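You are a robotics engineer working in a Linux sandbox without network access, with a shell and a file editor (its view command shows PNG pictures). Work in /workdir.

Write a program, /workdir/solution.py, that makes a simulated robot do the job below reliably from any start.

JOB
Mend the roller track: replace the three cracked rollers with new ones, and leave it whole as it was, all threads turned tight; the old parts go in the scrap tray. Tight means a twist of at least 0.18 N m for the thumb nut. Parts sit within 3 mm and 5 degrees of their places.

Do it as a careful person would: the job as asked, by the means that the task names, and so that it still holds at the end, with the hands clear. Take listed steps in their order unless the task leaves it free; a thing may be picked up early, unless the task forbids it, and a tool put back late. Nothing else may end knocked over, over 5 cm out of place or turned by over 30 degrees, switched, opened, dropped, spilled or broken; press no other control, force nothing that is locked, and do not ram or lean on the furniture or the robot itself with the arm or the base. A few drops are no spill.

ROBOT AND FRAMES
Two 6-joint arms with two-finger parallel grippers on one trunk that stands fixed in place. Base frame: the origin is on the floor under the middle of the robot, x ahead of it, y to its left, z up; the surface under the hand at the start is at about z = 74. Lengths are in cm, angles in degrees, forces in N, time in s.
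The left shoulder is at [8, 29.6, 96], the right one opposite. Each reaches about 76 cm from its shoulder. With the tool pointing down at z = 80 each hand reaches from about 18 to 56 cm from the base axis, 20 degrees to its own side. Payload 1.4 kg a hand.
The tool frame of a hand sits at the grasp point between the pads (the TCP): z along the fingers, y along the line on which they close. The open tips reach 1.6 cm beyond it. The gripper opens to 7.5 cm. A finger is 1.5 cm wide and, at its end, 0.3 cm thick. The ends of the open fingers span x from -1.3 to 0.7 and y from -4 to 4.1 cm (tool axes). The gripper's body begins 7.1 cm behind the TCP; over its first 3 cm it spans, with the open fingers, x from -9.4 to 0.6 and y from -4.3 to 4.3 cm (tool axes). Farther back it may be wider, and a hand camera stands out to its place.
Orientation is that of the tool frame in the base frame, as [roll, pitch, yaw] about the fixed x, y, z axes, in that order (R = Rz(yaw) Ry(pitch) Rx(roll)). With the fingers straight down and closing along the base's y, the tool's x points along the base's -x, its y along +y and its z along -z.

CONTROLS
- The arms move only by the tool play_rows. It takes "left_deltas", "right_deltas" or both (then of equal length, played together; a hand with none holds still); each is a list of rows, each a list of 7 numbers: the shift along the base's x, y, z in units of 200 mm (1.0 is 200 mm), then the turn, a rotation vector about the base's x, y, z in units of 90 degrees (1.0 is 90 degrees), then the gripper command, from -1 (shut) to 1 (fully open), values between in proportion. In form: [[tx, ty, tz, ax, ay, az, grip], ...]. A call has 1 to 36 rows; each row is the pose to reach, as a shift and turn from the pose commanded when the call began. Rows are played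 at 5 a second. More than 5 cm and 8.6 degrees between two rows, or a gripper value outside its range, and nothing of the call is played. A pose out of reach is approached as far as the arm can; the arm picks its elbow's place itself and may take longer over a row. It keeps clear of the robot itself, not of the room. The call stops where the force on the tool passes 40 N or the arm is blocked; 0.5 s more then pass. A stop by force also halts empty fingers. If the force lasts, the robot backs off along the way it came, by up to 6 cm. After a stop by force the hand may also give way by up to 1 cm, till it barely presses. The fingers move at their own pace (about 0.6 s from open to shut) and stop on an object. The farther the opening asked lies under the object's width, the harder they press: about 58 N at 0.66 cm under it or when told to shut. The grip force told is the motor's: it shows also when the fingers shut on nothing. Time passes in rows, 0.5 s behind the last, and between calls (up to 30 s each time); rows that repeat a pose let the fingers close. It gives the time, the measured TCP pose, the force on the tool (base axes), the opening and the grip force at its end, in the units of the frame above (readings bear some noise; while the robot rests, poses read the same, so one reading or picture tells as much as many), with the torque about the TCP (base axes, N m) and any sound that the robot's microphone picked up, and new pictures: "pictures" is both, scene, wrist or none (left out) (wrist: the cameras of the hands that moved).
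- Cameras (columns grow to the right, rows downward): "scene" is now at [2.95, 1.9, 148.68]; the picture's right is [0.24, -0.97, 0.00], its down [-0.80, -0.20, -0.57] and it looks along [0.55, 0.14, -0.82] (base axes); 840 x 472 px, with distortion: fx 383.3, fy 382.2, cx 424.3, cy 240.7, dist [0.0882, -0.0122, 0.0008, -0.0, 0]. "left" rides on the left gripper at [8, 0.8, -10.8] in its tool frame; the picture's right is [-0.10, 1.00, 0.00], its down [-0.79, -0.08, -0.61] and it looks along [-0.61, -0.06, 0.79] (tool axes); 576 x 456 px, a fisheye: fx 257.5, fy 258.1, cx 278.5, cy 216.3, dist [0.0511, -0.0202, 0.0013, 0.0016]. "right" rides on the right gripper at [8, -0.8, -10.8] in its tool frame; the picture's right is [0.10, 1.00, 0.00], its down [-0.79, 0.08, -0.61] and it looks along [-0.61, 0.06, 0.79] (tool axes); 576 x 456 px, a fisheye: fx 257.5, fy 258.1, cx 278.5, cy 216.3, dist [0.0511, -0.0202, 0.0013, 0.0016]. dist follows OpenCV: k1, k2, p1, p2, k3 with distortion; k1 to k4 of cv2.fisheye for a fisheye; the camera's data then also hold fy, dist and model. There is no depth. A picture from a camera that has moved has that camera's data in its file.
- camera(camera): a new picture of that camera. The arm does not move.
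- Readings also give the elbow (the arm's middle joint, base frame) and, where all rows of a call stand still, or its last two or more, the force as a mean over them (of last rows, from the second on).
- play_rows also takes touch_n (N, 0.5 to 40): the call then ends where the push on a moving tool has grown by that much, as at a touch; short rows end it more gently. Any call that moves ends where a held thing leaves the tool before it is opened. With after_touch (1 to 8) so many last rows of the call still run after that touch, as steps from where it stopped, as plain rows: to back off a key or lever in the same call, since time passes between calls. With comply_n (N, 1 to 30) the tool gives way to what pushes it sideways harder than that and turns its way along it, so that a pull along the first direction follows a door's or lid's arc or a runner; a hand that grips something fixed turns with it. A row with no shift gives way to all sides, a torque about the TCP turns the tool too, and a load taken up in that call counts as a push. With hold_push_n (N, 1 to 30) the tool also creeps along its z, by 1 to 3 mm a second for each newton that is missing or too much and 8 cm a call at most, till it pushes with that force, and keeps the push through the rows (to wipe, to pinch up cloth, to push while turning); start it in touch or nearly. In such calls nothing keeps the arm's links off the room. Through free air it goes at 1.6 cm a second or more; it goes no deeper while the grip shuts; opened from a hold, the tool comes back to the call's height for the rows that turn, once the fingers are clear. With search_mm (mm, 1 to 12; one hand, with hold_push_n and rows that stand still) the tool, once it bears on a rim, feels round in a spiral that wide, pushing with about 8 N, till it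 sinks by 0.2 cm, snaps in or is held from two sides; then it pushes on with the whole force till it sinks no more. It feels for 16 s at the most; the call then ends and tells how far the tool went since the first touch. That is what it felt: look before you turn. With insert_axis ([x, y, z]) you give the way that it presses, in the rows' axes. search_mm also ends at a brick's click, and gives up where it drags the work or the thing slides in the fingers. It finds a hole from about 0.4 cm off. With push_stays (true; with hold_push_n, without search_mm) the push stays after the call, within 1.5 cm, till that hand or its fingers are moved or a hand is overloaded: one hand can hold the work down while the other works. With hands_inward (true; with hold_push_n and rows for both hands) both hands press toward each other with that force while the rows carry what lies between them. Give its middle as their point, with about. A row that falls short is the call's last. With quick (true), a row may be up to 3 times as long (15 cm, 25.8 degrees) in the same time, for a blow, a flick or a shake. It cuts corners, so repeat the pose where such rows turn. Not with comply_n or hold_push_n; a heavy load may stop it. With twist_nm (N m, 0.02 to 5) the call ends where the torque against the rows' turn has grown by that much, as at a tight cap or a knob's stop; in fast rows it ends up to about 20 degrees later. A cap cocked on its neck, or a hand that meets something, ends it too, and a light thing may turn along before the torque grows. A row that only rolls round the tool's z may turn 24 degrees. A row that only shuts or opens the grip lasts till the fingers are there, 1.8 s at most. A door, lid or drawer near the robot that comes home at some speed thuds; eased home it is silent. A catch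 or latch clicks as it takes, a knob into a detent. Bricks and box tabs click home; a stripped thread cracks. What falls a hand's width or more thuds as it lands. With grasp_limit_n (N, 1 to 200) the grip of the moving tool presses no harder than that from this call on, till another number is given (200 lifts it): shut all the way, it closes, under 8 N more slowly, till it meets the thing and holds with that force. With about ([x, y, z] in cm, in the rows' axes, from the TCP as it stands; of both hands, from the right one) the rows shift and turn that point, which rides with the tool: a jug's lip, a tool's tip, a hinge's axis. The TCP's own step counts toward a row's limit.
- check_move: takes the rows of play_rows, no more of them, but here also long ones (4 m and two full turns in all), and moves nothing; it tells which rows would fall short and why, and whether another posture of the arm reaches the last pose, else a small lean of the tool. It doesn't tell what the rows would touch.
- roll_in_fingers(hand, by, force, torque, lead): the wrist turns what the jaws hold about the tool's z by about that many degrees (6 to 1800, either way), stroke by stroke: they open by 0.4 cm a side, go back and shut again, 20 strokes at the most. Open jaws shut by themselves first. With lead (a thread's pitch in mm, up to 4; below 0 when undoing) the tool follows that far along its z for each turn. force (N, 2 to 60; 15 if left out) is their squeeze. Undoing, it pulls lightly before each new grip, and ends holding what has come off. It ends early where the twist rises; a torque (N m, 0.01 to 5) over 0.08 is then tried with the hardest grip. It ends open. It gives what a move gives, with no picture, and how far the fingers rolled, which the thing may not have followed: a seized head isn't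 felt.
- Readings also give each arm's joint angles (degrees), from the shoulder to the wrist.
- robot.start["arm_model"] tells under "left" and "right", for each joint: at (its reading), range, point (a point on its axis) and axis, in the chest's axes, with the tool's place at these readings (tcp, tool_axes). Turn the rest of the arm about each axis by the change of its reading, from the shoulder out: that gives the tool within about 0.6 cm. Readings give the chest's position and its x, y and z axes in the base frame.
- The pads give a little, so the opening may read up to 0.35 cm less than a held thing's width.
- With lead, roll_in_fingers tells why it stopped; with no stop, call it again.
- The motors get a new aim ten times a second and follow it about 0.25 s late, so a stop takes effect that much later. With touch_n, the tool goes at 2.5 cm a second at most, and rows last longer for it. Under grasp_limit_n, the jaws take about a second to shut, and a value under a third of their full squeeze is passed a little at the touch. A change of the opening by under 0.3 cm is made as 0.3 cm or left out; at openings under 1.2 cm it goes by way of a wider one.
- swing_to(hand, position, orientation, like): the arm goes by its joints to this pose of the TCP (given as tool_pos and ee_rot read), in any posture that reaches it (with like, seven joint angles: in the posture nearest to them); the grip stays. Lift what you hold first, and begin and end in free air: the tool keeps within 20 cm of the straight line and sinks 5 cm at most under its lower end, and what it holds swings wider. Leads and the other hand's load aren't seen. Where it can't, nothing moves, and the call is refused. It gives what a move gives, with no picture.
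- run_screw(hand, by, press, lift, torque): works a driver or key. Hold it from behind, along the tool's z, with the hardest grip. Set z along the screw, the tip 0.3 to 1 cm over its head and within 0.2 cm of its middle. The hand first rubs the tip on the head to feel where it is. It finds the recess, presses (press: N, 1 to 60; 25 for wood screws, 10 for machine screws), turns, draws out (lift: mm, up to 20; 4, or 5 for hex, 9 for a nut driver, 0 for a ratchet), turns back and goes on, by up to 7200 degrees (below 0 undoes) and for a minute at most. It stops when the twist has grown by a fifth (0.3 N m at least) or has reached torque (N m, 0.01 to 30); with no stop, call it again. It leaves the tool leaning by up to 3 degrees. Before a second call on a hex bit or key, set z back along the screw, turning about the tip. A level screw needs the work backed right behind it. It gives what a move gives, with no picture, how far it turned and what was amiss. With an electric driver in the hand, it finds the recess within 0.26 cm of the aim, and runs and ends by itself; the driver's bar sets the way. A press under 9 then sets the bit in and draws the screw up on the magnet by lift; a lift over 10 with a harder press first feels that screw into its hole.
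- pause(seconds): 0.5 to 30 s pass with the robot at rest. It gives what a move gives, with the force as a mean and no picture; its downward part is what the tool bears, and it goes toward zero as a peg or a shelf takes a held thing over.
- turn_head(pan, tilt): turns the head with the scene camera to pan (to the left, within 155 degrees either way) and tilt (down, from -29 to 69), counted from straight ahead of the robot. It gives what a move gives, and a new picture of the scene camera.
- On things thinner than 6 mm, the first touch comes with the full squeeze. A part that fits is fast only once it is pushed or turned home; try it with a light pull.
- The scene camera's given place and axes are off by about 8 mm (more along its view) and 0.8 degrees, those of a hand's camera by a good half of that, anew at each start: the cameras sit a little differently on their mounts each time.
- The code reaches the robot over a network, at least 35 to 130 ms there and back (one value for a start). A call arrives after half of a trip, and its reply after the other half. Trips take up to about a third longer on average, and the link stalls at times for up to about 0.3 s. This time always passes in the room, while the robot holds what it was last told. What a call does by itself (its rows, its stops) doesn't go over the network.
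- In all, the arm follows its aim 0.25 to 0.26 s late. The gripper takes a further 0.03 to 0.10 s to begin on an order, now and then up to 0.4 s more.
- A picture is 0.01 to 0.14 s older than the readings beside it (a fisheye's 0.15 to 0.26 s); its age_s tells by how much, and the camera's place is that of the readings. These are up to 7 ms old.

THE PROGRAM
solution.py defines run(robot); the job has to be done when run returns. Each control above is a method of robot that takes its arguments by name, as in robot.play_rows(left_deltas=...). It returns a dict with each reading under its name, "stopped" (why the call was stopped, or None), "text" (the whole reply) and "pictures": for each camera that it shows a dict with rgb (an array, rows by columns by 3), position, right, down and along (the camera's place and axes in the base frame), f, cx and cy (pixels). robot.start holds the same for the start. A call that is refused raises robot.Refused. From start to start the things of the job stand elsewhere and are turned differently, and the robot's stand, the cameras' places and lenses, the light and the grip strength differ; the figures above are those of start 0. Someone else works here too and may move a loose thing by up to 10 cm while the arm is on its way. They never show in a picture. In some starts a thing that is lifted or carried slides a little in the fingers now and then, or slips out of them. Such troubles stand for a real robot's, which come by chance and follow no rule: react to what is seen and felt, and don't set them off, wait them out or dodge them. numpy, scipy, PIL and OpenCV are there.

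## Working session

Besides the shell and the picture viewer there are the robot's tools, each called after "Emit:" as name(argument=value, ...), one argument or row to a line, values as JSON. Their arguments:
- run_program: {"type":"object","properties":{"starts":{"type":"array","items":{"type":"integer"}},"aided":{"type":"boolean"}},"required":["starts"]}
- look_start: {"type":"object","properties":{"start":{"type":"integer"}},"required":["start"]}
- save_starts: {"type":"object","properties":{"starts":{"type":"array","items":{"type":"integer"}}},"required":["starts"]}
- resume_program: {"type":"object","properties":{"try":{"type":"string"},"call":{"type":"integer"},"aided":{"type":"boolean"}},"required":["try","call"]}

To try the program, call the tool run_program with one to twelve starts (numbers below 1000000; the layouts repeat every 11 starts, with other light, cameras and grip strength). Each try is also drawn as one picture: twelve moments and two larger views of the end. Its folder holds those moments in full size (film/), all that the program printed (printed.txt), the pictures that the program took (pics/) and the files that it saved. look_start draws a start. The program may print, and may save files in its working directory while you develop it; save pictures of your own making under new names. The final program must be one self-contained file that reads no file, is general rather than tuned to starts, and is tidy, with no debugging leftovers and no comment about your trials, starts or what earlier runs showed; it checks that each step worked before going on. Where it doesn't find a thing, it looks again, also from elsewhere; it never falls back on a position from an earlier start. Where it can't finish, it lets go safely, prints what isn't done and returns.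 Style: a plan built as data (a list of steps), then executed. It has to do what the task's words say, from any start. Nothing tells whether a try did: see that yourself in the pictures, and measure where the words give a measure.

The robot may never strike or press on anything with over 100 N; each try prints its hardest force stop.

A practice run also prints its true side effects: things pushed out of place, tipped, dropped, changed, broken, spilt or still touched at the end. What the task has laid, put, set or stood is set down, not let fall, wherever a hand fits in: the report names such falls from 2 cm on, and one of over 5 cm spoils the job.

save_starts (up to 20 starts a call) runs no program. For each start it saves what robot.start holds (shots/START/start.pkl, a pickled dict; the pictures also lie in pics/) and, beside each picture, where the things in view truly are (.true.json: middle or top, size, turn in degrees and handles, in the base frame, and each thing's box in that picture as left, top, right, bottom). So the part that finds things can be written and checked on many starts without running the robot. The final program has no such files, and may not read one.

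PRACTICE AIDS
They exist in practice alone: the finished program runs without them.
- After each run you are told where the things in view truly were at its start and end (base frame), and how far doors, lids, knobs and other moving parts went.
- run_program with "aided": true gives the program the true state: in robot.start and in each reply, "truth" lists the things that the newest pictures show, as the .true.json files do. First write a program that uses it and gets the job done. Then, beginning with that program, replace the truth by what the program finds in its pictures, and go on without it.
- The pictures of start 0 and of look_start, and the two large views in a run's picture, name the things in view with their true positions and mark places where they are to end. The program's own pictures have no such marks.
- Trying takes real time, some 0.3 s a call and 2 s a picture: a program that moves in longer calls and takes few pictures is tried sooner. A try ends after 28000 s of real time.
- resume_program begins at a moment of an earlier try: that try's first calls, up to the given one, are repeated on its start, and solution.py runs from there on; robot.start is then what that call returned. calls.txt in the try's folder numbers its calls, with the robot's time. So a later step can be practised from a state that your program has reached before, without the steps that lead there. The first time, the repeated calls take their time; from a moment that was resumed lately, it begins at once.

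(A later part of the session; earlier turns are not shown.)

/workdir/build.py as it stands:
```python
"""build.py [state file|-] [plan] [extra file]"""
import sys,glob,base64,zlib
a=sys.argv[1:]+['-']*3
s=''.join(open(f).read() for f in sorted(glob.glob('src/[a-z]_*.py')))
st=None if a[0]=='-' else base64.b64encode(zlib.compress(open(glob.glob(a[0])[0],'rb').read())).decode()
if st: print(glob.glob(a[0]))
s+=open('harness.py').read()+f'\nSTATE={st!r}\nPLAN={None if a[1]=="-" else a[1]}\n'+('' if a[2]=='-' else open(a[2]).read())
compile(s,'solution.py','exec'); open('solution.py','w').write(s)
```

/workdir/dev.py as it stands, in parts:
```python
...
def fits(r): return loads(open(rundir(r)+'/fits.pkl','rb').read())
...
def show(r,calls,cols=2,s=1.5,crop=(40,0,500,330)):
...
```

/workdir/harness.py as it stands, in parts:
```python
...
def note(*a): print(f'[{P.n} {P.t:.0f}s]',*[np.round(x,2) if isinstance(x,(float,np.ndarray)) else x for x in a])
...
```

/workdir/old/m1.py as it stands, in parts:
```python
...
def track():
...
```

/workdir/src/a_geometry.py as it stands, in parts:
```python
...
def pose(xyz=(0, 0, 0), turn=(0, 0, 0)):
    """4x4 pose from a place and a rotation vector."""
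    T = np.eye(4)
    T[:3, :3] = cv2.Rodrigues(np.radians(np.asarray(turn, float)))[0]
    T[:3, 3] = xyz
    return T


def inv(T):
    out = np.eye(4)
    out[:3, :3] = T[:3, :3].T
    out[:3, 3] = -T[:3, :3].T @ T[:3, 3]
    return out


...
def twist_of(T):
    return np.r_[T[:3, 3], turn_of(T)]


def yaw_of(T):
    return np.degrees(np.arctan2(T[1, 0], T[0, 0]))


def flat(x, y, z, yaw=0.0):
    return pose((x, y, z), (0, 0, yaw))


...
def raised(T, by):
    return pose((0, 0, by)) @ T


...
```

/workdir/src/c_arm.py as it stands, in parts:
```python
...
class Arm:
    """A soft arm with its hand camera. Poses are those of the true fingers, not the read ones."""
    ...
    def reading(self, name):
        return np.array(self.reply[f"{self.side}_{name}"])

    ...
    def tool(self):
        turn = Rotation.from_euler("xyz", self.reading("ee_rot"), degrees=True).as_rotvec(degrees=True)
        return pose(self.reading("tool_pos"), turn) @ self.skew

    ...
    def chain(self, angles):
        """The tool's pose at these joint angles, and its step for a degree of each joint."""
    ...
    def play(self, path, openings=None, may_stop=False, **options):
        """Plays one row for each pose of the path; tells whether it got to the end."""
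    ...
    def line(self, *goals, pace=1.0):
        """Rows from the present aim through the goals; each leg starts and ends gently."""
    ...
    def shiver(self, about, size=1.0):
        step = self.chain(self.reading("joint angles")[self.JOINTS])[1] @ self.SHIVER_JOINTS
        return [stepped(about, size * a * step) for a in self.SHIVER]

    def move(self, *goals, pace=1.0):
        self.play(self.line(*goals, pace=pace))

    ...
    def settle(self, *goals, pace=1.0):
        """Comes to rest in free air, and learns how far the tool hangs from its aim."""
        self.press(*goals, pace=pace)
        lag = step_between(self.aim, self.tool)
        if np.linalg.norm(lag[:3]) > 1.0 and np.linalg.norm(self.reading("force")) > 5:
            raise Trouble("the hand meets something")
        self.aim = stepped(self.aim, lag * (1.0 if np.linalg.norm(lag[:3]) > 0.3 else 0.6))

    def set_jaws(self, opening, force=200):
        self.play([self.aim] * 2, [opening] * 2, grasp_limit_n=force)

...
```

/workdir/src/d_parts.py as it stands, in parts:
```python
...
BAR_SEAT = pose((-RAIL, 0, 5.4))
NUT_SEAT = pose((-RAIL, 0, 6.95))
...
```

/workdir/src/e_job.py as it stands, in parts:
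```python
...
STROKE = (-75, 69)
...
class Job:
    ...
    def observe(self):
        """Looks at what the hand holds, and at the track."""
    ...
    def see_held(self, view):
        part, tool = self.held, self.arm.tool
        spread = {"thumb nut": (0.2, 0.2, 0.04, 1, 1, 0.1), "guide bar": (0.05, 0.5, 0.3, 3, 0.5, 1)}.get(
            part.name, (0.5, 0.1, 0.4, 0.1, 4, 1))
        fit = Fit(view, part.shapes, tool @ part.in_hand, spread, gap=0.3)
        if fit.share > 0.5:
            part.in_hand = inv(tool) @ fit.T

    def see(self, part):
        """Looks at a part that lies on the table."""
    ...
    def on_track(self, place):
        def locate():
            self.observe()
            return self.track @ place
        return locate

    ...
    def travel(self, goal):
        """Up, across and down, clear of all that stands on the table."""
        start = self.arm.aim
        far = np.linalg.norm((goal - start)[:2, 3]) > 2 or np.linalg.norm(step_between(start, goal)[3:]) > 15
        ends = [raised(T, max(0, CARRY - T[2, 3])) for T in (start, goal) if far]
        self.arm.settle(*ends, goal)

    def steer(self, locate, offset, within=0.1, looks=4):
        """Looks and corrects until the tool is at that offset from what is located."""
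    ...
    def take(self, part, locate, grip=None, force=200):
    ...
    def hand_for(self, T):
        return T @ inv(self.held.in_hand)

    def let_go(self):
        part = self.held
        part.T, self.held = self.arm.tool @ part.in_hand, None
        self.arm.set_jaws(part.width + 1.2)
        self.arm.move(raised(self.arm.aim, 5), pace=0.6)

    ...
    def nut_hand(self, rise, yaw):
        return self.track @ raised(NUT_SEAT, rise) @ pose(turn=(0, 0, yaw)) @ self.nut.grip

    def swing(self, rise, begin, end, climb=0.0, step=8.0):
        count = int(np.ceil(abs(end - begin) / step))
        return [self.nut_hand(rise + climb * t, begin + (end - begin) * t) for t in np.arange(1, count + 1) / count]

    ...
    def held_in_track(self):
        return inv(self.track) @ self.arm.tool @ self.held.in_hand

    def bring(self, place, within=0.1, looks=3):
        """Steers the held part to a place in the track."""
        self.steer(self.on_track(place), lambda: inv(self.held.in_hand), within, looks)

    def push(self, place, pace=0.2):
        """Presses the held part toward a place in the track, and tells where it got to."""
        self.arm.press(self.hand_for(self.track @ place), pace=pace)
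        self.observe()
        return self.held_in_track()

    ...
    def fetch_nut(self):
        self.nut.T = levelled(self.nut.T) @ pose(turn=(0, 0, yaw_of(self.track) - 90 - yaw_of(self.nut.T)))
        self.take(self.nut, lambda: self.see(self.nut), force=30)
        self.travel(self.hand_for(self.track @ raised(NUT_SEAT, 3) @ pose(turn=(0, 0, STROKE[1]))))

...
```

```bash
cd /workdir && head -52 runs/017_start5/printed.txt | cut -c1-220; python -c "
from dev import *
show('017',[247,249,253,256,287,289],cols=3,s=3,crop=(150,110,200,170))
"
```

```text
[184 407s] STEP 8 ('bar_test',)
[200 433s] ('over', 0.2, 0) [0.18 0.07 3.24 0.01 0.25 0.01] [-0.7  0.6 -1.7] inhand [ 0.02  0.06 -0.02  0.05  0.17  0.02]
[201 451s]   !! None ['the left tool went since the first touch: [-0.01, -0.07, 0.01]']
[201 451s] seek took 17.8
[202 451s] sought [ 0.3  -0.03  2.88  2.32 -0.94 -0.14] [1.7 0.  4.6] inhand [ 0.02  0.07 -0.02  0.47  0.17 -0.06]
[204 455s] pushed [ 0.28 -0.02  2.89  1.27 -2.25  0.15] [-2.   1.2 16.1] inhand [ 0.01  0.07 -0.03  0.65  0.16 -0.09]
[211 466s] ('over', 0, 0.2) [-0.32  0.43  3.04  0.42  0.78  0.19] [ 0.4 -0.5 -0.8] inhand [ 0.01  0.04 -0.05 -0.18  0.16  0.05]
[212 478s]   !! stopped in row 2 (left hand): it sank and bears again, or is held from two sides; the commanded pose is now the measured one ['the left tool went since the first touch: [0.31, -0.54, -1.32]', 'stopped in 
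[212 478s] seek took 11.8
[213 478s] sought [-0.1   0.06  1.56  1.1   0.05  0.4 ] [-0.3  0.5 -0.3] inhand [ 0.02  0.06 -0.03 -0.37  0.17  0.09]
[215 481s] pushed [-0.04  0.23  0.13  0.22 -0.27 -0.09] [ 0.7 -0.3  2.8] inhand [ 0.01  0.12 -0.05 -0.96  0.16 -0.08]
[222 492s] ('over', -0.15, -0.15) [-0.11 -0.25  3.16  0.03  0.09  0.65] [-0.1 -0.2 -0.9] inhand [-0.    0.01 -0.12 -1.07  0.14 -0.1 ]
[223 504s]   !! stopped in row 2 (left hand): it sank and bears again, or is held from two sides; the commanded pose is now the measured one ['the left tool went since the first touch: [0.07, 0.53, -2.59]', 'stopped in r
[223 504s] seek took 11.8
[224 504s] sought [-0.04  0.28  0.23  0.2  -0.43  0.2 ] [-0.4  0.1 -1. ] inhand [ 0.01  0.08 -0.07 -1.15  0.16 -0.09]
[226 506s] pushed [ 0.04  0.2   0.14  0.2  -0.08  0.07] [-0.1 -0.4  3.6] inhand [ 0.02  0.1  -0.03 -1.21  0.17 -0.1 ]
[233 517s] ('over', 0, 0) [-0.09 -0.01  3.21 -0.13  0.17  0.02] [-1.1  1.  -1.4] inhand [ 0.01  0.01 -0.09 -1.44  0.15 -0.08]
[234 527s]   !! stopped in row 2 (left hand): it sank and bears again, or is held from two sides; the commanded pose is now the measured one ['the left tool went since the first touch: [-0.22, 0.39, -1.31]', 'stopped in 
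[234 527s] seek took 10.1
[235 527s] sought [-0.11  0.28  1.54 -0.25 -0.56 -0.49] [-0.2  0.2 -0.4] inhand [ 0.01  0.05 -0.06 -1.28  0.16 -0.09]
[237 531s] pushed [-0.    0.19  0.13  0.22 -0.22 -0.07] [ 0.  -0.1  1.5] inhand [ 0.02  0.15 -0.04 -1.15  0.17 -0.13]
[239 533s] STEP 9 ('fetch_nut',)
[251 556s] STEP 10 ('start_nut',)
[254 560s] ('over', 0.2, 0) [ 0.14 -0.    1.7  -0.24  0.17 -0.  ] yaw 68.89 F [-1.5  0.6 -0.1] M [ 0.   -0.01  0.  ] w 2.86 inhand [ 0.08  0.01 -0.05  0.03  0.5  -0.05]
[256 563s] pressed [ 0.37 -0.12  1.08 -0.79 -0.23  0.  ] yaw 68.91 F [ 0.  -0.3  1.2] M [ 0.03  0.01 -0.02] w 2.86 inhand [ 0.07 -0.   -0.06  0.07  0.86 -0.05]
[257 580s]   !! None ['the left tool went since the first touch: [0.04, -0.01, 0.01]']
[257 580s] seek took 17.4
[258 580s] sought [ 0.43 -0.16  1.08 -2.42 -0.58  0.03] yaw 68.39 F [0.2 0.5 3.4] M [-0.03  0.03  0.02] w 2.86 inhand [ 0.07 -0.01 -0.06  0.06  1.16 -0.05]
[265 590s] ('over', 0, 0.2) [-0.13  0.29  1.46  0.4   0.35  0.  ] yaw 69.12 F [ 1.6 -0.8 -0.6] M [-0.01  0.01  0.  ] w 2.86 inhand [ 0.07 -0.01 -0.06 -0.05  1.83 -0.05]
[267 593s] pressed [-0.01  0.11  0.7  -0.39  0.07  0.  ] yaw 69.2 F [ 0.7 -1.1  1.4] M [0.14 0.2  0.05] w 2.83 inhand [ 0.07 -0.01 -0.07 -0.    2.11 -0.05]
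[268 610s]   !! None ['the left tool went since the first touch: [0.01, 0.01, -0.29]']
[268 610s] seek took 17.4
[269 610s] sought [ 0.09  0.3   0.4  -1.28  1.07 -0.01] yaw 68.04 F [-4.2  0.4  4.2] M [0.06 0.06 0.05] w 2.83 inhand [ 0.3  -0.03 -0.07 -0.02  2.08 -0.05]
[276 620s] ('over', -0.15, -0.15) [-0.15 -0.37  1.76 -0.32 -0.26  0.  ] yaw 68.88 F [-1.   0.6  0.6] M [ 0.02 -0.01 -0.02] w 2.83 inhand [ 0.34 -0.04 -0.07 -0.15  2.59 -0.05]
[278 623s] pressed [-0.06 -0.34  0.76 -0.56 -0.22  0.  ] yaw 68.92 F [-1.1 -1.1  0.3] M [ 0.03  0.02 -0.03] w 2.83 inhand [ 0.33 -0.03 -0.08 -0.17  2.8  -0.05]
[279 641s]   !! None ['the left tool went since the first touch: [0.04, -0.02, 0.01]']
[279 641s] seek took 17.4
[280 641s] sought [ 0.01 -0.39  0.76 -2.26 -1.53  0.03] yaw 68.54 F [0.8 0.2 5. ] M [0.05 0.03 0.03] w 2.83 inhand [ 0.34 -0.02 -0.08 -0.19  3.   -0.05]
[287 651s] ('over', 0, 0) [ 0.12 -0.06  1.91 -0.02 -0.38 -0.  ] yaw 69.0 F [-0.5  1.3  0. ] M [-0.01  0.01  0.01] w 2.83 inhand [ 0.33 -0.03 -0.08 -0.28  3.43 -0.04]
[289 654s] pressed [ 0.08 -0.11  0.75 -0.41 -0.29  0.  ] yaw 68.81 F [ 1.3 -0.6  0.7] M [ 0.04  0.01 -0.02] w 2.83 inhand [ 0.33 -0.04 -0.08 -0.27  3.51 -0.05]
[290 671s]   !! None ['the left tool went since the first touch: [0.06, -0.01, 0.02]']
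[290 671s] seek took 17.4
[291 671s] sought [ 0.14 -0.16  0.75 -1.79 -1.    0.02] yaw 69.05 F [0.7 0.7 5.2] M [ 0.04 -0.02 -0.02] w 2.83 inhand [ 0.33 -0.03 -0.08 -0.29  3.58 -0.04]
[293 674s] pressed [ 0.15 -0.17  0.75 -0.76 -0.66  0.  ] yaw 69.11 F [0.4 0.5 7.1] M [ 0.08  0.01 -0.01] w 2.83 inhand [ 0.33 -0.03 -0.08 -0.32  3.65 -0.04]
[295 679s] turned [ 0.01  0.11  0.75 -0.64 -3.19  0.04] yaw -74.18 F [ 0.  -0.6  8. ] M [-0.07 -0.05 -0.03] w 2.83 inhand [ 0.32 -0.04 -0.08 -0.34  3.71 -0.04]
[296 680s] pull 0.17 [-0.8  0.7  0. ]
[298 683s] back [-0.4   0.35  0.75 -0.2  -2.25  0.01] yaw -75.61 F [-1.2  0.3  4.8] M [-0.03  0.04  0.02] w 2.83 inhand [ 0.32 -0.03 -0.08 -0.41  3.83 -0.04]
[298 683s] STEP 11 ('run_nut', 20)
Traceback (most recent call last):
  File "solution.py", line 988, in run
    f(*plan[k][1:]) if f else globals()[plan[k][0]](job,*plan[k][1:])
                              ~~~~~~~~~~~~~~~~~~~~~^^^^^^^^^^^^^^^^^^
```

View /workdir/tmp/a.png

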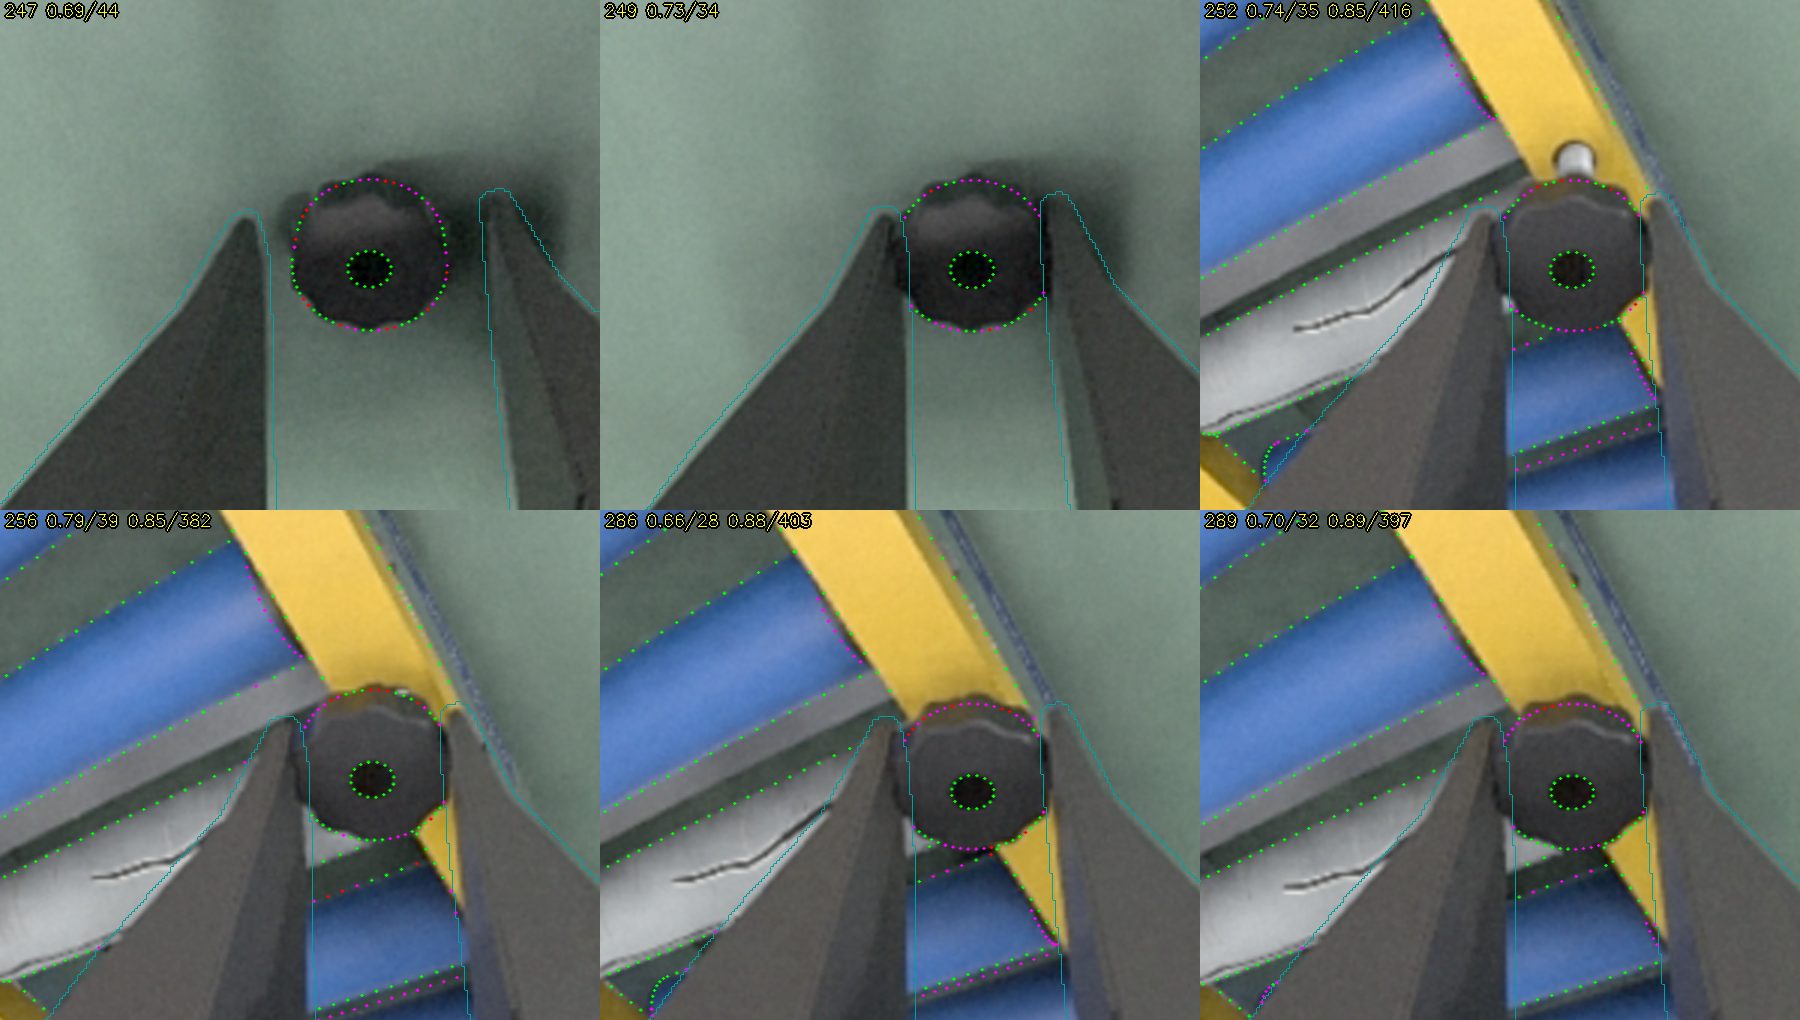

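```bash
cd /workdir && python - <<'E'
s=open('src/e_job.py').read()
s=s.replace('"thumb nut": (0.2, 0.2, 0.04, 1, 1, 0.1)','"thumb nut": (0.3, 0.2, 0.01, 0.03, 0.03, 0.03)').replace('lambda: self.see(self.nut), force=30)','lambda: self.see(self.nut))')
open('src/e_job.py','w').write(s)
E
cat > x2.py <<'E'

def rub(arm,goal,radius):
    path=arm.line(goal,pace=0.2)
    for k in range(1,28):
        r=radius*np.sin(k*np.pi/4.5)*min(1,k/4); a=k*np.pi/27*1.0+0.3
        path.append(pose((r*np.cos(a),r*np.sin(a),0))@goal)
    arm.play(path+arm.shiver(goal)[2:])
def spiral(arm,goal,radius):
    path=arm.line(goal,pace=0.2)
    for k in range(1,28):
        r=radius*min(0.35+k/36,1); a=k*np.pi/3.5
        path.append(pose((r*np.cos(a),r*np.sin(a),0))@goal)
    arm.play(path+arm.shiver(goal)[2:])
def barwhere(job,tag): note(tag, twist_of(inv(BAR_SEAT) @ job.held_in_track()), job.arm.reading("force"))
def bar_test(job):
    arm=job.arm
    job.take(job.bar, lambda: job.see(job.bar))
    job.travel(job.hand_for(job.track @ raised(BAR_SEAT, 4)))
    job.bring(raised(BAR_SEAT, 3.3)@flat(0,0.2,0), 0.1, 3)
    for f,R,dx,dy in ((rub,0.6,0.25,0),(rub,0.6,0,0.25),(rub,0.6,-0.25,0),(rub,0.6,0,-0.25),(spiral,0.6,0.25,0),(spiral,0.6,0,0.25),(spiral,0.6,-0.25,0),(spiral,0.6,0,-0.25),(rub,0.6,0,0)):
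        at=lambda z: job.hand_for(job.track@raised(BAR_SEAT,z)@flat(dx,dy+0.2,0))
        arm.settle(at(3.7),pace=0.4); arm.settle(at(3.2),pace=0.4)
        f(arm,at(2.45),R); barwhere(job,(f.__name__,dx,dy))
    job.push(raised(BAR_SEAT,0.8)@flat(0,0.2,0)); barwhere(job,'pushed')
    job.push(raised(BAR_SEAT,-0.4)@flat(0,0.2,0)); barwhere(job,'pushed')
    job.let_go(); job.bar_on=True
def nutwhere(job,tag):
    T=inv(NUT_SEAT)@job.held_in_track()
    note(tag,twist_of(T@pose(turn=(0,0,-yaw_of(T))))[:5],'yaw',yaw_of(T),'F',job.arm.reading('force'),'inhand',twist_of(job.nut.grip@job.nut.in_hand)[:3])
def start_nut(job):
    arm=job.arm; end,begin=STROKE
    at=lambda rise,yaw,dx=0,dy=0: raised(NUT_SEAT,rise)@flat(dx,dy,0,yaw)
    job.bring(at(1.0,begin,0,3),0.2,2); job.push(at(-0.6,begin,0,3)); nutwhere(job,'on bar')
    arm.settle(job.hand_for(job.track@at(2.2,begin,0,3)),job.hand_for(job.track@at(2.0,begin)))
    job.bring(at(1.6,begin),0.1,3); nutwhere(job,'over')
    for f,R,dx,dy in ((rub,0.6,0.25,0),(rub,0.6,0,0.25),(rub,0.6,-0.25,0),(rub,0.6,0,-0.25),(spiral,0.6,0.25,0),(spiral,0.6,0,0.25),(spiral,0.6,-0.25,0),(spiral,0.6,0,-0.25),(rub,0.6,0,0)):
        h=lambda z: job.hand_for(job.track@at(z,begin,dx,dy))
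        arm.settle(h(2.1),pace=0.4); arm.settle(h(1.5),pace=0.4)
        f(arm,h(0.6),R); nutwhere(job,(f.__name__,dx,dy))
    job.push(at(0.3,begin)); nutwhere(job,'pressed')
def first_turn(job):
    arm=job.arm; end,begin=STROKE
    at=lambda rise,yaw,dx=0,dy=0: raised(NUT_SEAT,rise)@flat(dx,dy,0,yaw)
    arm.play([job.hand_for(job.track@at(0.3,y)) for y in np.linspace(begin,end,20)[1:]]); job.observe(); nutwhere(job,'turned')
    low=arm.tool[2,3]; arm.move(job.hand_for(job.track@at(2.0,end))); note('pull',arm.tool[2,3]-low,arm.reading('force'))
    job.push(at(0.5,end)); nutwhere(job,'back')
    job.held=None
def run_nut(job,n):
    arm=job.arm; end,begin=STROKE; rise=0.75; climb=-0.05
    for k in range(n):
        arm.set_jaws(4.3)
        path=arm.line(job.nut_hand(rise,end))+job.swing(rise,end,begin); arm.play(path+arm.shiver(path[-1]))
        if k%4==0: job.steer(job.on_track(np.eye(4)),lambda: inv(job.track)@job.nut_hand(rise,begin),0.15,2)
        arm.set_jaws(0,30)
        m0=arm.reading('moment')
        ok=arm.play(job.swing(rise-0.1,begin,end,climb,7.6 if rise>0.15 else 4.2),may_stop=True,twist_nm=0.3)
        rise+=climb
        T=inv(NUT_SEAT)@inv(job.track)@arm.tool@inv(job.nut.grip)
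        note('stroke',k,ok,rise,T[:3,3],yaw_of(T),m0,arm.reading('moment'),arm.reading('force'),arm.width)
        if not ok: break
    arm.set_jaws(4.3); arm.move(raised(arm.aim,5))
E
python build.py 'runs/014*/state_8_*' '[("bar_test",),("fetch_nut",),("start_nut",),("first_turn",),("run_nut",20)]' x2.py
```

```text
['runs/014_start5/state_8_184.pkl']
```

Emit:
resume_program(
  try="014_start5",
  call=184,
)

```text
start 5: the program ran to its end; ended at 956 s after 177 calls; force stops 0; side effects: none; picture: runs/018_start5/film.png
truly, at the start (base frame, cm): track frame middle [54.6, 13.3, 77.6], turned -86.0 degrees; blue roller middle [53.8, 48.0, 76.4], turned -100.0 degrees; blue roller middle [54.0, 21.1, 78.0], turned -86.0 degrees; blue roller middle [52.9, 42.9, 76.4], turned -100.0 degrees; blue roller middle [54.8, 10.7, 78.0], turned -86.0 degrees; blue roller middle [55.2, 5.5, 78.0], turned -86.0 degrees; blue roller middle [52.1, 37.8, 76.4], turned -100.0 degrees; guide bar middle [45.9, 12.7, 79.4], turned -86.0 degrees; guide bar middle [63.3, 13.9, 79.4], turned -86.0 degrees; thumb nut middle [45.9, 12.7, 80.9], turned -86.0 degrees; thumb nut middle [63.3, 13.9, 80.9], turned -86.0 degrees; cracked roller middle [53.6, 26.3, 78.0], turned -86.0 degrees; cracked roller middle [54.4, 15.9, 78.0], turned -86.0 degrees; cracked roller middle [55.5, 0.4, 78.0], turned -86.0 degrees; scrap top [52.8, -13.3, 74.4], turned -90.0 degrees; scrap tray middle [52.8, -13.3, 76.0], turned -90.0 degrees
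truly, at the end (base frame, cm): track frame middle [54.5, 13.3, 77.6], turned -86.0 degrees; blue roller middle [53.7, 26.4, 78.0], turned -86.0 degrees; blue roller middle [54.0, 21.0, 78.0], turned -86.0 degrees; blue roller middle [53.0, 42.9, 76.4], turned -100.0 degrees; blue roller middle [54.7, 10.7, 78.0], turned -86.0 degrees; blue roller middle [55.1, 5.5, 78.0], turned -86.0 degrees; blue roller middle [52.1, 37.8, 76.4], turned -100.0 degrees; guide bar middle [46.0, 12.7, 79.4], turned -86.0 degrees; guide bar middle [63.2, 14.0, 79.4], turned -86.0 degrees; thumb nut middle [45.9, 12.7, 80.9], turned -28.0 degrees; thumb nut middle [63.2, 14.0, 80.9], turned -86.0 degrees; cracked roller middle [52.7, -16.8, 76.0], turned -90.0 degrees; cracked roller middle [54.4, 15.9, 78.0], turned -86.0 degrees; cracked roller middle [55.5, 0.3, 78.0], turned -86.0 degrees; scrap top [52.7, -13.6, 74.4], turned -89.0 degrees; glasses case middle [37.8, -42.0, 75.8], turned -3.0 degrees
-0.61 -0.79] yaw 69.16 F [0.6 0.4 0.1] inhand [ 0.16 -0.02 -0.05]
[290 731s] pressed [ 0.34 -0.21  0.89 -0.76 -0.77] yaw 69.23 F [0.  0.3 3.2] inhand [ 0.23 -0.01 -0.05]
[290 731s] STEP 11 ('first_turn',)
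[292 736s] turned [-0.05 -0.1   0.53 -0.5   0.36] yaw -73.84 F [-0.4  0.5  0.8] inhand [ 0.24  0.   -0.05]
[293 737s] pull 0.16 [-0.2  0.7 -8. ]
[295 740s] back [-0.08 -0.1   0.53 -0.3   0.35] yaw -75.18 F [0.6 0.6 1.7] inhand [ 0.24 -0.02 -0.05]
[295 740s] STEP 12 ('run_nut', 20)
[300 754s] stroke 0 True 0.7 [-0.09 -0.03  0.86] -74.38 [0.07 0.1  0.02] [-0.03  0.3   0.03] [ 4.6 -2.8  2.2] 2.86
[304 768s] stroke 1 True 0.65 [-0.16  0.01  0.73] -74.18 [-0.01  0.04  0.04] [-0.04 -0.22  0.04] [-2.3  1.2  0.6] 2.88
[308 781s] stroke 2 True 0.6 [-0.09 -0.03  0.68] -74.28 [ 0.02  0.04 -0.03] [ 0.09 -0.21  0.01] [-1.7  0.3  0.5] 2.88
[312 795s] stroke 3 True 0.55 [-0.09 -0.07  0.64] -74.48 [0.   0.04 0.01] [0.05 0.18 0.07] [ 2.8 -1.1  1.8] 2.83
[317 809s] stroke 4 True 0.5 [-0.12  0.02  0.67] -74.5 [ 0.02 -0.05 -0.04] [0.03 0.17 0.  ] [ 1.6 -2.8  2.2] 2.86
[321 822s] stroke 5 True 0.45 [-0.14 -0.03  0.59] -74.4 [ 0.07  0.14 -0.03] [0.02 0.24 0.07] [ 4.2 -2.2  2.3] 2.88
[325 836s] stroke 6 True 0.4 [-0.12 -0.06  0.6 ] -74.1 [-0.01 -0.03 -0.03] [ 0.01 -0.22  0.06] [ 0.1 -0.3  2. ] 2.91
[329 850s] stroke 7 True 0.35 [-0.11 -0.02  0.47] -74.4 [-0.06 -0.25 -0.02] [-0.05  0.15  0.04] [ 3.  -3.4  1.7] 2.86
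[334 863s] stroke 8 True 0.3 [-0.07  0.02  0.45] -74.36 [0.01 0.02 0.04] [ 0.04 -0.19  0.08] [-1.6 -0.3  2.1] 2.83
[338 876s] stroke 9 True 0.25 [-0.04 -0.09  0.27] -74.46 [ 0.   -0.04  0.  ] [ 0.12 -0.05  0.05] [ 1.1 -3.3  2.2] 2.86
[342 890s] stroke 10 True 0.2 [-0.08 -0.13  0.21] -74.36 [ 0.01 -0.02 -0.02] [ 0.05 -0.18  0.05] [ 2.1 -2.8  1.2] 2.91
[346 904s] stroke 11 True 0.15 [-0.13 -0.13  0.27] -74.16 [0.01 0.03 0.01] [-0.05  0.22  0.03] [ 3.1 -1.4  1. ] 2.86
[351 920s] stroke 12 True 0.1 [-0.11 -0.11  0.28] -74.12 [ 0.01 -0.03  0.  ] [-0.06  0.33 -0.02] [ 4.  -1.5  1.8] 2.83
[355 937s] stroke 13 True 0.05 [-0.05  0.04 -0.03] -74.22 [-0.16 -0.2   0.03] [0.02 0.08 0.04] [-1.8  0.8  1.1] 2.86
[359 954s]   !! stopped in row 26 (left hand): the torque grew by the amount asked; the commanded pose is now the measured one ['stopped in row 26 (left hand): the torque grew by the amount asked; the commanded pose is now the measured one']
[359 954s] stroke 14 False -0.0 [ 0.09 -0.17  0.07] -31.42 [-0.02 -0.06 -0.02] [-0.25  0.09 -0.03] [0.1 0.2 0.2] 2.83
[361 956s] END 13
```

```bash
cd /workdir; head -34 runs/018_start5/printed.txt | cut -c1-200
```

```text
[184 407s] STEP 8 ('bar_test',)
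[206 451s] ('rub', 0.25, 0) [ 0.46  0.2   2.87 -0.22 -0.6   0.17] [ 0.5  0.2 -0.3]
[209 465s] ('rub', 0, 0.25) [ 0.01  0.31  2.26 -0.41 -0.09 -0.23] [ 0.1 -0.2 -0.7]
[212 478s] ('rub', -0.25, 0) [-0.1   0.25  2.36 -0.11 -0.2  -0.23] [ 1.2 -0.4 -1.2]
[215 491s] ('rub', 0, -0.25) [ 0.16 -0.23  2.86 -0.42 -0.69 -0.13] [-0.8  0.   1.1]
[218 505s] ('spiral', 0.25, 0) [ 0.4   0.07  2.86 -0.51 -0.39 -0.03] [ 0.4 -0.3  1.2]
[221 518s] ('spiral', 0, 0.25) [ 0.    0.37  2.44 -0.31  0.1   0.18] [ 0.4 -0.7 -0.6]
[224 531s] ('spiral', -0.25, 0) [-0.12  0.13  2.28 -0.21 -0.4  -0.03] [ 1.2 -0.7 -1. ]
[227 544s] ('spiral', 0, -0.25) [-0.03  0.03  2.45 -0.11 -0.1  -0.02] [-0.8  0.2 -0.9]
[230 558s] ('rub', 0, 0) [ 0.29  0.02  2.87 -0.52 -0.69 -0.13] [-0.2 -0.6  0.6]
[232 561s] pushed [ 0.26  0.09  2.91  0.42 -1.51 -0.25] [-0.6 -0.4  6.4]
[234 564s] pushed [ 0.25  0.09  2.9   0.34 -1.94 -0.23] [-1.5 -0.3 10.3]
[236 567s] STEP 9 ('fetch_nut',)
[250 593s] STEP 10 ('start_nut',)
[256 602s] on bar [ 0.22  3.02 -0.1  -0.35 -0.67] yaw 69.05 F [0.2 1.2 1.6] inhand [ 0.16 -0.02 -0.05]
[260 608s] over [ 0.02  0.04  1.64 -0.18  0.01] yaw 68.95 F [-0.2  0.7 -0.9] inhand [ 0.16 -0.02 -0.05]
[263 622s] ('rub', 0.25, 0) [ 0.55 -0.22  1.   -0.52 -0.83] yaw 68.96 F [-0.3  0.5  0.7] inhand [ 0.16 -0.02 -0.05]
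[266 635s] ('rub', 0, 0.25) [-0.06  0.17  0.57 -0.41 -0.01] yaw 69.05 F [-0.3 -0.1  0.2] inhand [ 0.16 -0.02 -0.05]
[269 648s] ('rub', -0.25, 0) [-0.12  0.04  0.59  0.11 -0.33] yaw 68.86 F [0.6 0.5 0.5] inhand [ 0.16 -0.02 -0.05]
[273 662s] ('rub', 0, -0.25) [ 0.36 -0.37  0.95 -0.39 -0.77] yaw 69.06 F [1.1 0.5 1.1] inhand [ 0.16 -0.02 -0.05]
[276 676s] ('spiral', 0.25, 0) [ 0.6  -0.27  0.92 -0.61 -0.79] yaw 69.06 F [-0.1 -0.1  0.9] inhand [ 0.16 -0.02 -0.05]
[279 689s] ('spiral', 0, 0.25) [-0.04  0.23  0.61 -0.05  0.07] yaw 69.15 F [ 0.   0.2 -0.9] inhand [ 0.16 -0.02 -0.05]
[282 702s] ('spiral', -0.25, 0) [-0.15  0.06  0.54  0.28 -0.18] yaw 68.96 F [ 0.6 -1.   0.4] inhand [ 0.16 -0.02 -0.05]
[285 715s] ('spiral', 0, -0.25) [ 0.19 -0.48  0.88 -0.7  -0.21] yaw 69.05 F [ 1.4 -0.5  1.7] inhand [ 0.16 -0.02 -0.05]
[288 729s] ('rub', 0, 0) [ 0.29 -0.22  0.89 -0.61 -0.79] yaw 69.16 F [0.6 0.4 0.1] inhand [ 0.16 -0.02 -0.05]
[290 731s] pressed [ 0.34 -0.21  0.89 -0.76 -0.77] yaw 69.23 F [0.  0.3 3.2] inhand [ 0.23 -0.01 -0.05]
[290 731s] STEP 11 ('first_turn',)
[292 736s] turned [-0.05 -0.1   0.53 -0.5   0.36] yaw -73.84 F [-0.4  0.5  0.8] inhand [ 0.24  0.   -0.05]
[293 737s] pull 0.16 [-0.2  0.7 -8. ]
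[295 740s] back [-0.08 -0.1   0.53 -0.3   0.35] yaw -75.18 F [0.6 0.6 1.7] inhand [ 0.24 -0.02 -0.05]
[295 740s] STEP 12 ('run_nut', 20)
[300 754s] stroke 0 True 0.7 [-0.09 -0.03  0.86] -74.38 [0.07 0.1  0.02] [-0.03  0.3   0.03] [ 4.6 -2.8  2.2] 2.86
[304 768s] stroke 1 True 0.65 [-0.16  0.01  0.73] -74.18 [-0.01  0.04  0.04] [-0.04 -0.22  0.04] [-2.3  1.2  0.6] 2.88
[308 781s] stroke 2 True 0.6 [-0.09 -0.03  0.68] -74.28 [ 0.02  0.04 -0.03] [ 0.09 -0.21  0.01] [-1.7  0.3  0.5] 2.88
```

```bash
cd /workdir && cat > x3.py <<'E'

def twist_test(job):
    arm=job.arm; end,begin=STROKE
    job.nut.T=job.track@NUT_SEAT
    job.take(job.nut, job.on_track(NUT_SEAT), pose(turn=(0, 0, 20)) @ job.nut.grip); job.held=None
    for k in range(1,26):
        arm.play([job.nut_hand(0,20-2*k)]*3,may_stop=True)
        T=inv(NUT_SEAT)@inv(job.track)@arm.tool@inv(job.nut.grip)
        note(k,20-2*k,yaw_of(T),arm.reading('moment'),arm.width)
    arm.set_jaws(4.3); arm.move(raised(arm.aim,5))
E
python build.py 'runs/018*/state_13_*' '[("twist_test",)]' x3.py
python - <<'E'
from dev import *
import pickle
st=pickle.load(open('shots/5/start.pkl','rb'))
class R: start=st
a=Arm(R,'left')
F,C=fits('018')
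for n,k,d in C:
    if n in (206,230,263,288):
        q=np.array(d['left_joint angles'])[a.JOINTS]; T,S=a.chain(q)
        J=S[:3]*180/np.pi/100
        for K in ([80,80,80,40,10,15],[80,80,80,10,10,10],[80,80,40,10,10,10]):
            Cm=J@np.diag(1/np.array(K,float))@J.T*100
            print(n,K,Cm[:,2],Cm[:,2]/Cm[2,2], Cm[:,0], Cm[:,1])
E
```

```text
['runs/018_start5/state_13_361.pkl']
206 [80, 80, 80, 40, 10, 15] [ 0.15 -0.01  0.3 ] [ 0.51 -0.02  1.  ] [0.33 0.09 0.15] [ 0.09  0.48 -0.01]
206 [80, 80, 80, 10, 10, 10] [0.12 0.01 0.3 ] [0.39 0.04 1.  ] [ 0.67 -0.09  0.12] [-0.09  0.58  0.01]
206 [80, 80, 40, 10, 10, 10] [ 0.19 -0.03  0.36] [ 0.53 -0.08  1.  ] [ 0.76 -0.14  0.19] [-0.14  0.6  -0.03]
230 [80, 80, 80, 40, 10, 15] [ 0.15 -0.01  0.3 ] [ 0.52 -0.03  1.  ] [0.33 0.09 0.15] [ 0.09  0.48 -0.01]
230 [80, 80, 80, 10, 10, 10] [0.12 0.01 0.3 ] [0.41 0.03 1.  ] [ 0.67 -0.1   0.12] [-0.1   0.58  0.01]
230 [80, 80, 40, 10, 10, 10] [ 0.2  -0.03  0.36] [ 0.54 -0.09  1.  ] [ 0.76 -0.14  0.2 ] [-0.14  0.6  -0.03]
263 [80, 80, 80, 40, 10, 15] [ 0.13 -0.12  0.31] [ 0.42 -0.39  1.  ] [0.34 0.08 0.13] [ 0.08  0.48 -0.12]
263 [80, 80, 80, 10, 10, 10] [ 0.13 -0.12  0.31] [ 0.43 -0.39  1.  ] [ 0.74 -0.05  0.13] [-0.05  0.52 -0.12]
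263 [80, 80, 40, 10, 10, 10] [ 0.22 -0.15  0.38] [ 0.58 -0.39  1.  ] [ 0.86 -0.08  0.22] [-0.08  0.54 -0.15]
288 [80, 80, 80, 40, 10, 15] [ 0.13 -0.12  0.31] [ 0.43 -0.4   1.  ] [0.34 0.08 0.13] [ 0.08  0.48 -0.12]
288 [80, 80, 80, 10, 10, 10] [ 0.13 -0.12  0.31] [ 0.43 -0.4   1.  ] [ 0.74 -0.05  0.13] [-0.05  0.52 -0.12]
288 [80, 80, 40, 10, 10, 10] [ 0.23 -0.15  0.38] [ 0.59 -0.4   1.  ] [ 0.86 -0.09  0.23] [-0.09  0.53 -0.15]
```

Emit:
resume_program(
  try="018_start5",
  call=361,
)

```text
start 5: the program ran to its end; ended at 1008 s after 40 calls; force stops 0; side effects: none; picture: runs/019_start5/film.png
truly, at the start (base frame, cm): track frame middle [54.6, 13.3, 77.6], turned -86.0 degrees; blue roller middle [53.8, 48.0, 76.4], turned -100.0 degrees; blue roller middle [54.0, 21.1, 78.0], turned -86.0 degrees; blue roller middle [52.9, 42.9, 76.4], turned -100.0 degrees; blue roller middle [54.8, 10.7, 78.0], turned -86.0 degrees; blue roller middle [55.2, 5.5, 78.0], turned -86.0 degrees; blue roller middle [52.1, 37.8, 76.4], turned -100.0 degrees; guide bar middle [45.9, 12.7, 79.4], turned -86.0 degrees; guide bar middle [63.3, 13.9, 79.4], turned -86.0 degrees; thumb nut middle [45.9, 12.7, 80.9], turned -86.0 degrees; thumb nut middle [63.3, 13.9, 80.9], turned -86.0 degrees; cracked roller middle [53.6, 26.3, 78.0], turned -86.0 degrees; cracked roller middle [54.4, 15.9, 78.0], turned -86.0 degrees; cracked roller middle [55.5, 0.4, 78.0], turned -86.0 degrees; scrap top [52.8, -13.3, 74.4], turned -90.0 degrees; scrap tray middle [52.8, -13.3, 76.0], turned -90.0 degrees
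truly, at the end (base frame, cm): track frame middle [54.5, 13.3, 77.6], turned -86.0 degrees; blue roller middle [53.7, 26.4, 78.0], turned -86.0 degrees; blue roller middle [54.0, 21.0, 78.0], turned -86.0 degrees; blue roller middle [53.0, 42.9, 76.4], turned -100.0 degrees; blue roller middle [54.7, 10.7, 78.0], turned -86.0 degrees; blue roller middle [55.1, 5.5, 78.0], turned -86.0 degrees; blue roller middle [52.1, 37.8, 76.4], turned -100.0 degrees; guide bar middle [46.0, 12.7, 79.4], turned -86.0 degrees; guide bar middle [63.2, 14.0, 79.4], turned -86.0 degrees; thumb nut middle [45.9, 12.7, 80.9], turned -49.0 degrees; thumb nut middle [63.2, 14.0, 80.9], turned -86.0 degrees; cracked roller middle [52.7, -16.8, 76.0], turned -90.0 degrees; cracked roller middle [54.4, 15.9, 78.0], turned -86.0 degrees; cracked roller middle [55.5, 0.3, 78.0], turned -86.0 degrees; scrap top [52.7, -13.6, 74.4], turned -89.0 degrees; glasses case middle [37.8, -42.0, 75.8], turned -3.0 degrees
[361 956s] STEP 13 ('twist_test',)
[375 976s] 1 18 19.79 [-0.15 -0.19  0.14] 2.86
[376 978s] 2 16 18.49 [0.05 0.11 0.26] 2.86
[377 979s] 3 14 16.69 [0.14 0.18 0.26] 2.86
[378 980s] 4 12 14.89 [0.11 0.14 0.28] 2.86
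[379 981s] 5 10 13.19 [0.24 0.18 0.33] 2.86
[380 983s] 6 8 11.39 [0.08 0.05 0.35] 2.86
[381 984s] 7 6 9.79 [0.25 0.19 0.33] 2.86
[382 985s] 8 4 7.89 [-0.18 -0.19  0.53] 2.86
[383 986s] 9 2 5.99 [0.18 0.12 0.45] 2.86
[384 988s] 10 0 4.29 [0.14 0.07 0.48] 2.86
[385 989s] 11 -2 2.69 [0.03 0.04 0.52] 2.86
[386 990s] 12 -4 0.49 [0.25 0.1  0.53] 2.86
[387 991s] 13 -6 -1.61 [0.14 0.08 0.52] 2.86
[388 992s] 14 -8 -3.41 [0.18 0.09 0.47] 2.86
[389 994s] 15 -10 -6.11 [-0.04  0.11  0.58] 2.88
[390 995s] 16 -12 -8.31 [0.35 0.07 0.34] 2.88
[391 996s] 17 -14 -10.81 [0.22 0.09 0.31] 2.86
[392 997s] 18 -16 -13.21 [0.21 0.08 0.28] 2.86
[393 998s] 19 -18 -15.71 [-0.22 -0.04  0.27] 2.83
[394 1000s] 20 -20 -17.81 [-0.15 -0.06  0.23] 2.83
[395 1001s] 21 -22 -19.31 [ 0.24 -0.01  0.21] 2.8
[396 1002s] 22 -24 -21.11 [-0.21  0.08  0.33] 2.8
[397 1003s] 23 -26 -22.51 [ 0.04 -0.02  0.39] 2.8
[398 1005s] 24 -28 -23.61 [0.18 0.01 0.49] 2.8
[399 1006s] 25 -30 -25.31 [-0.05  0.09  0.57] 2.8
[401 1008s] END 14
```

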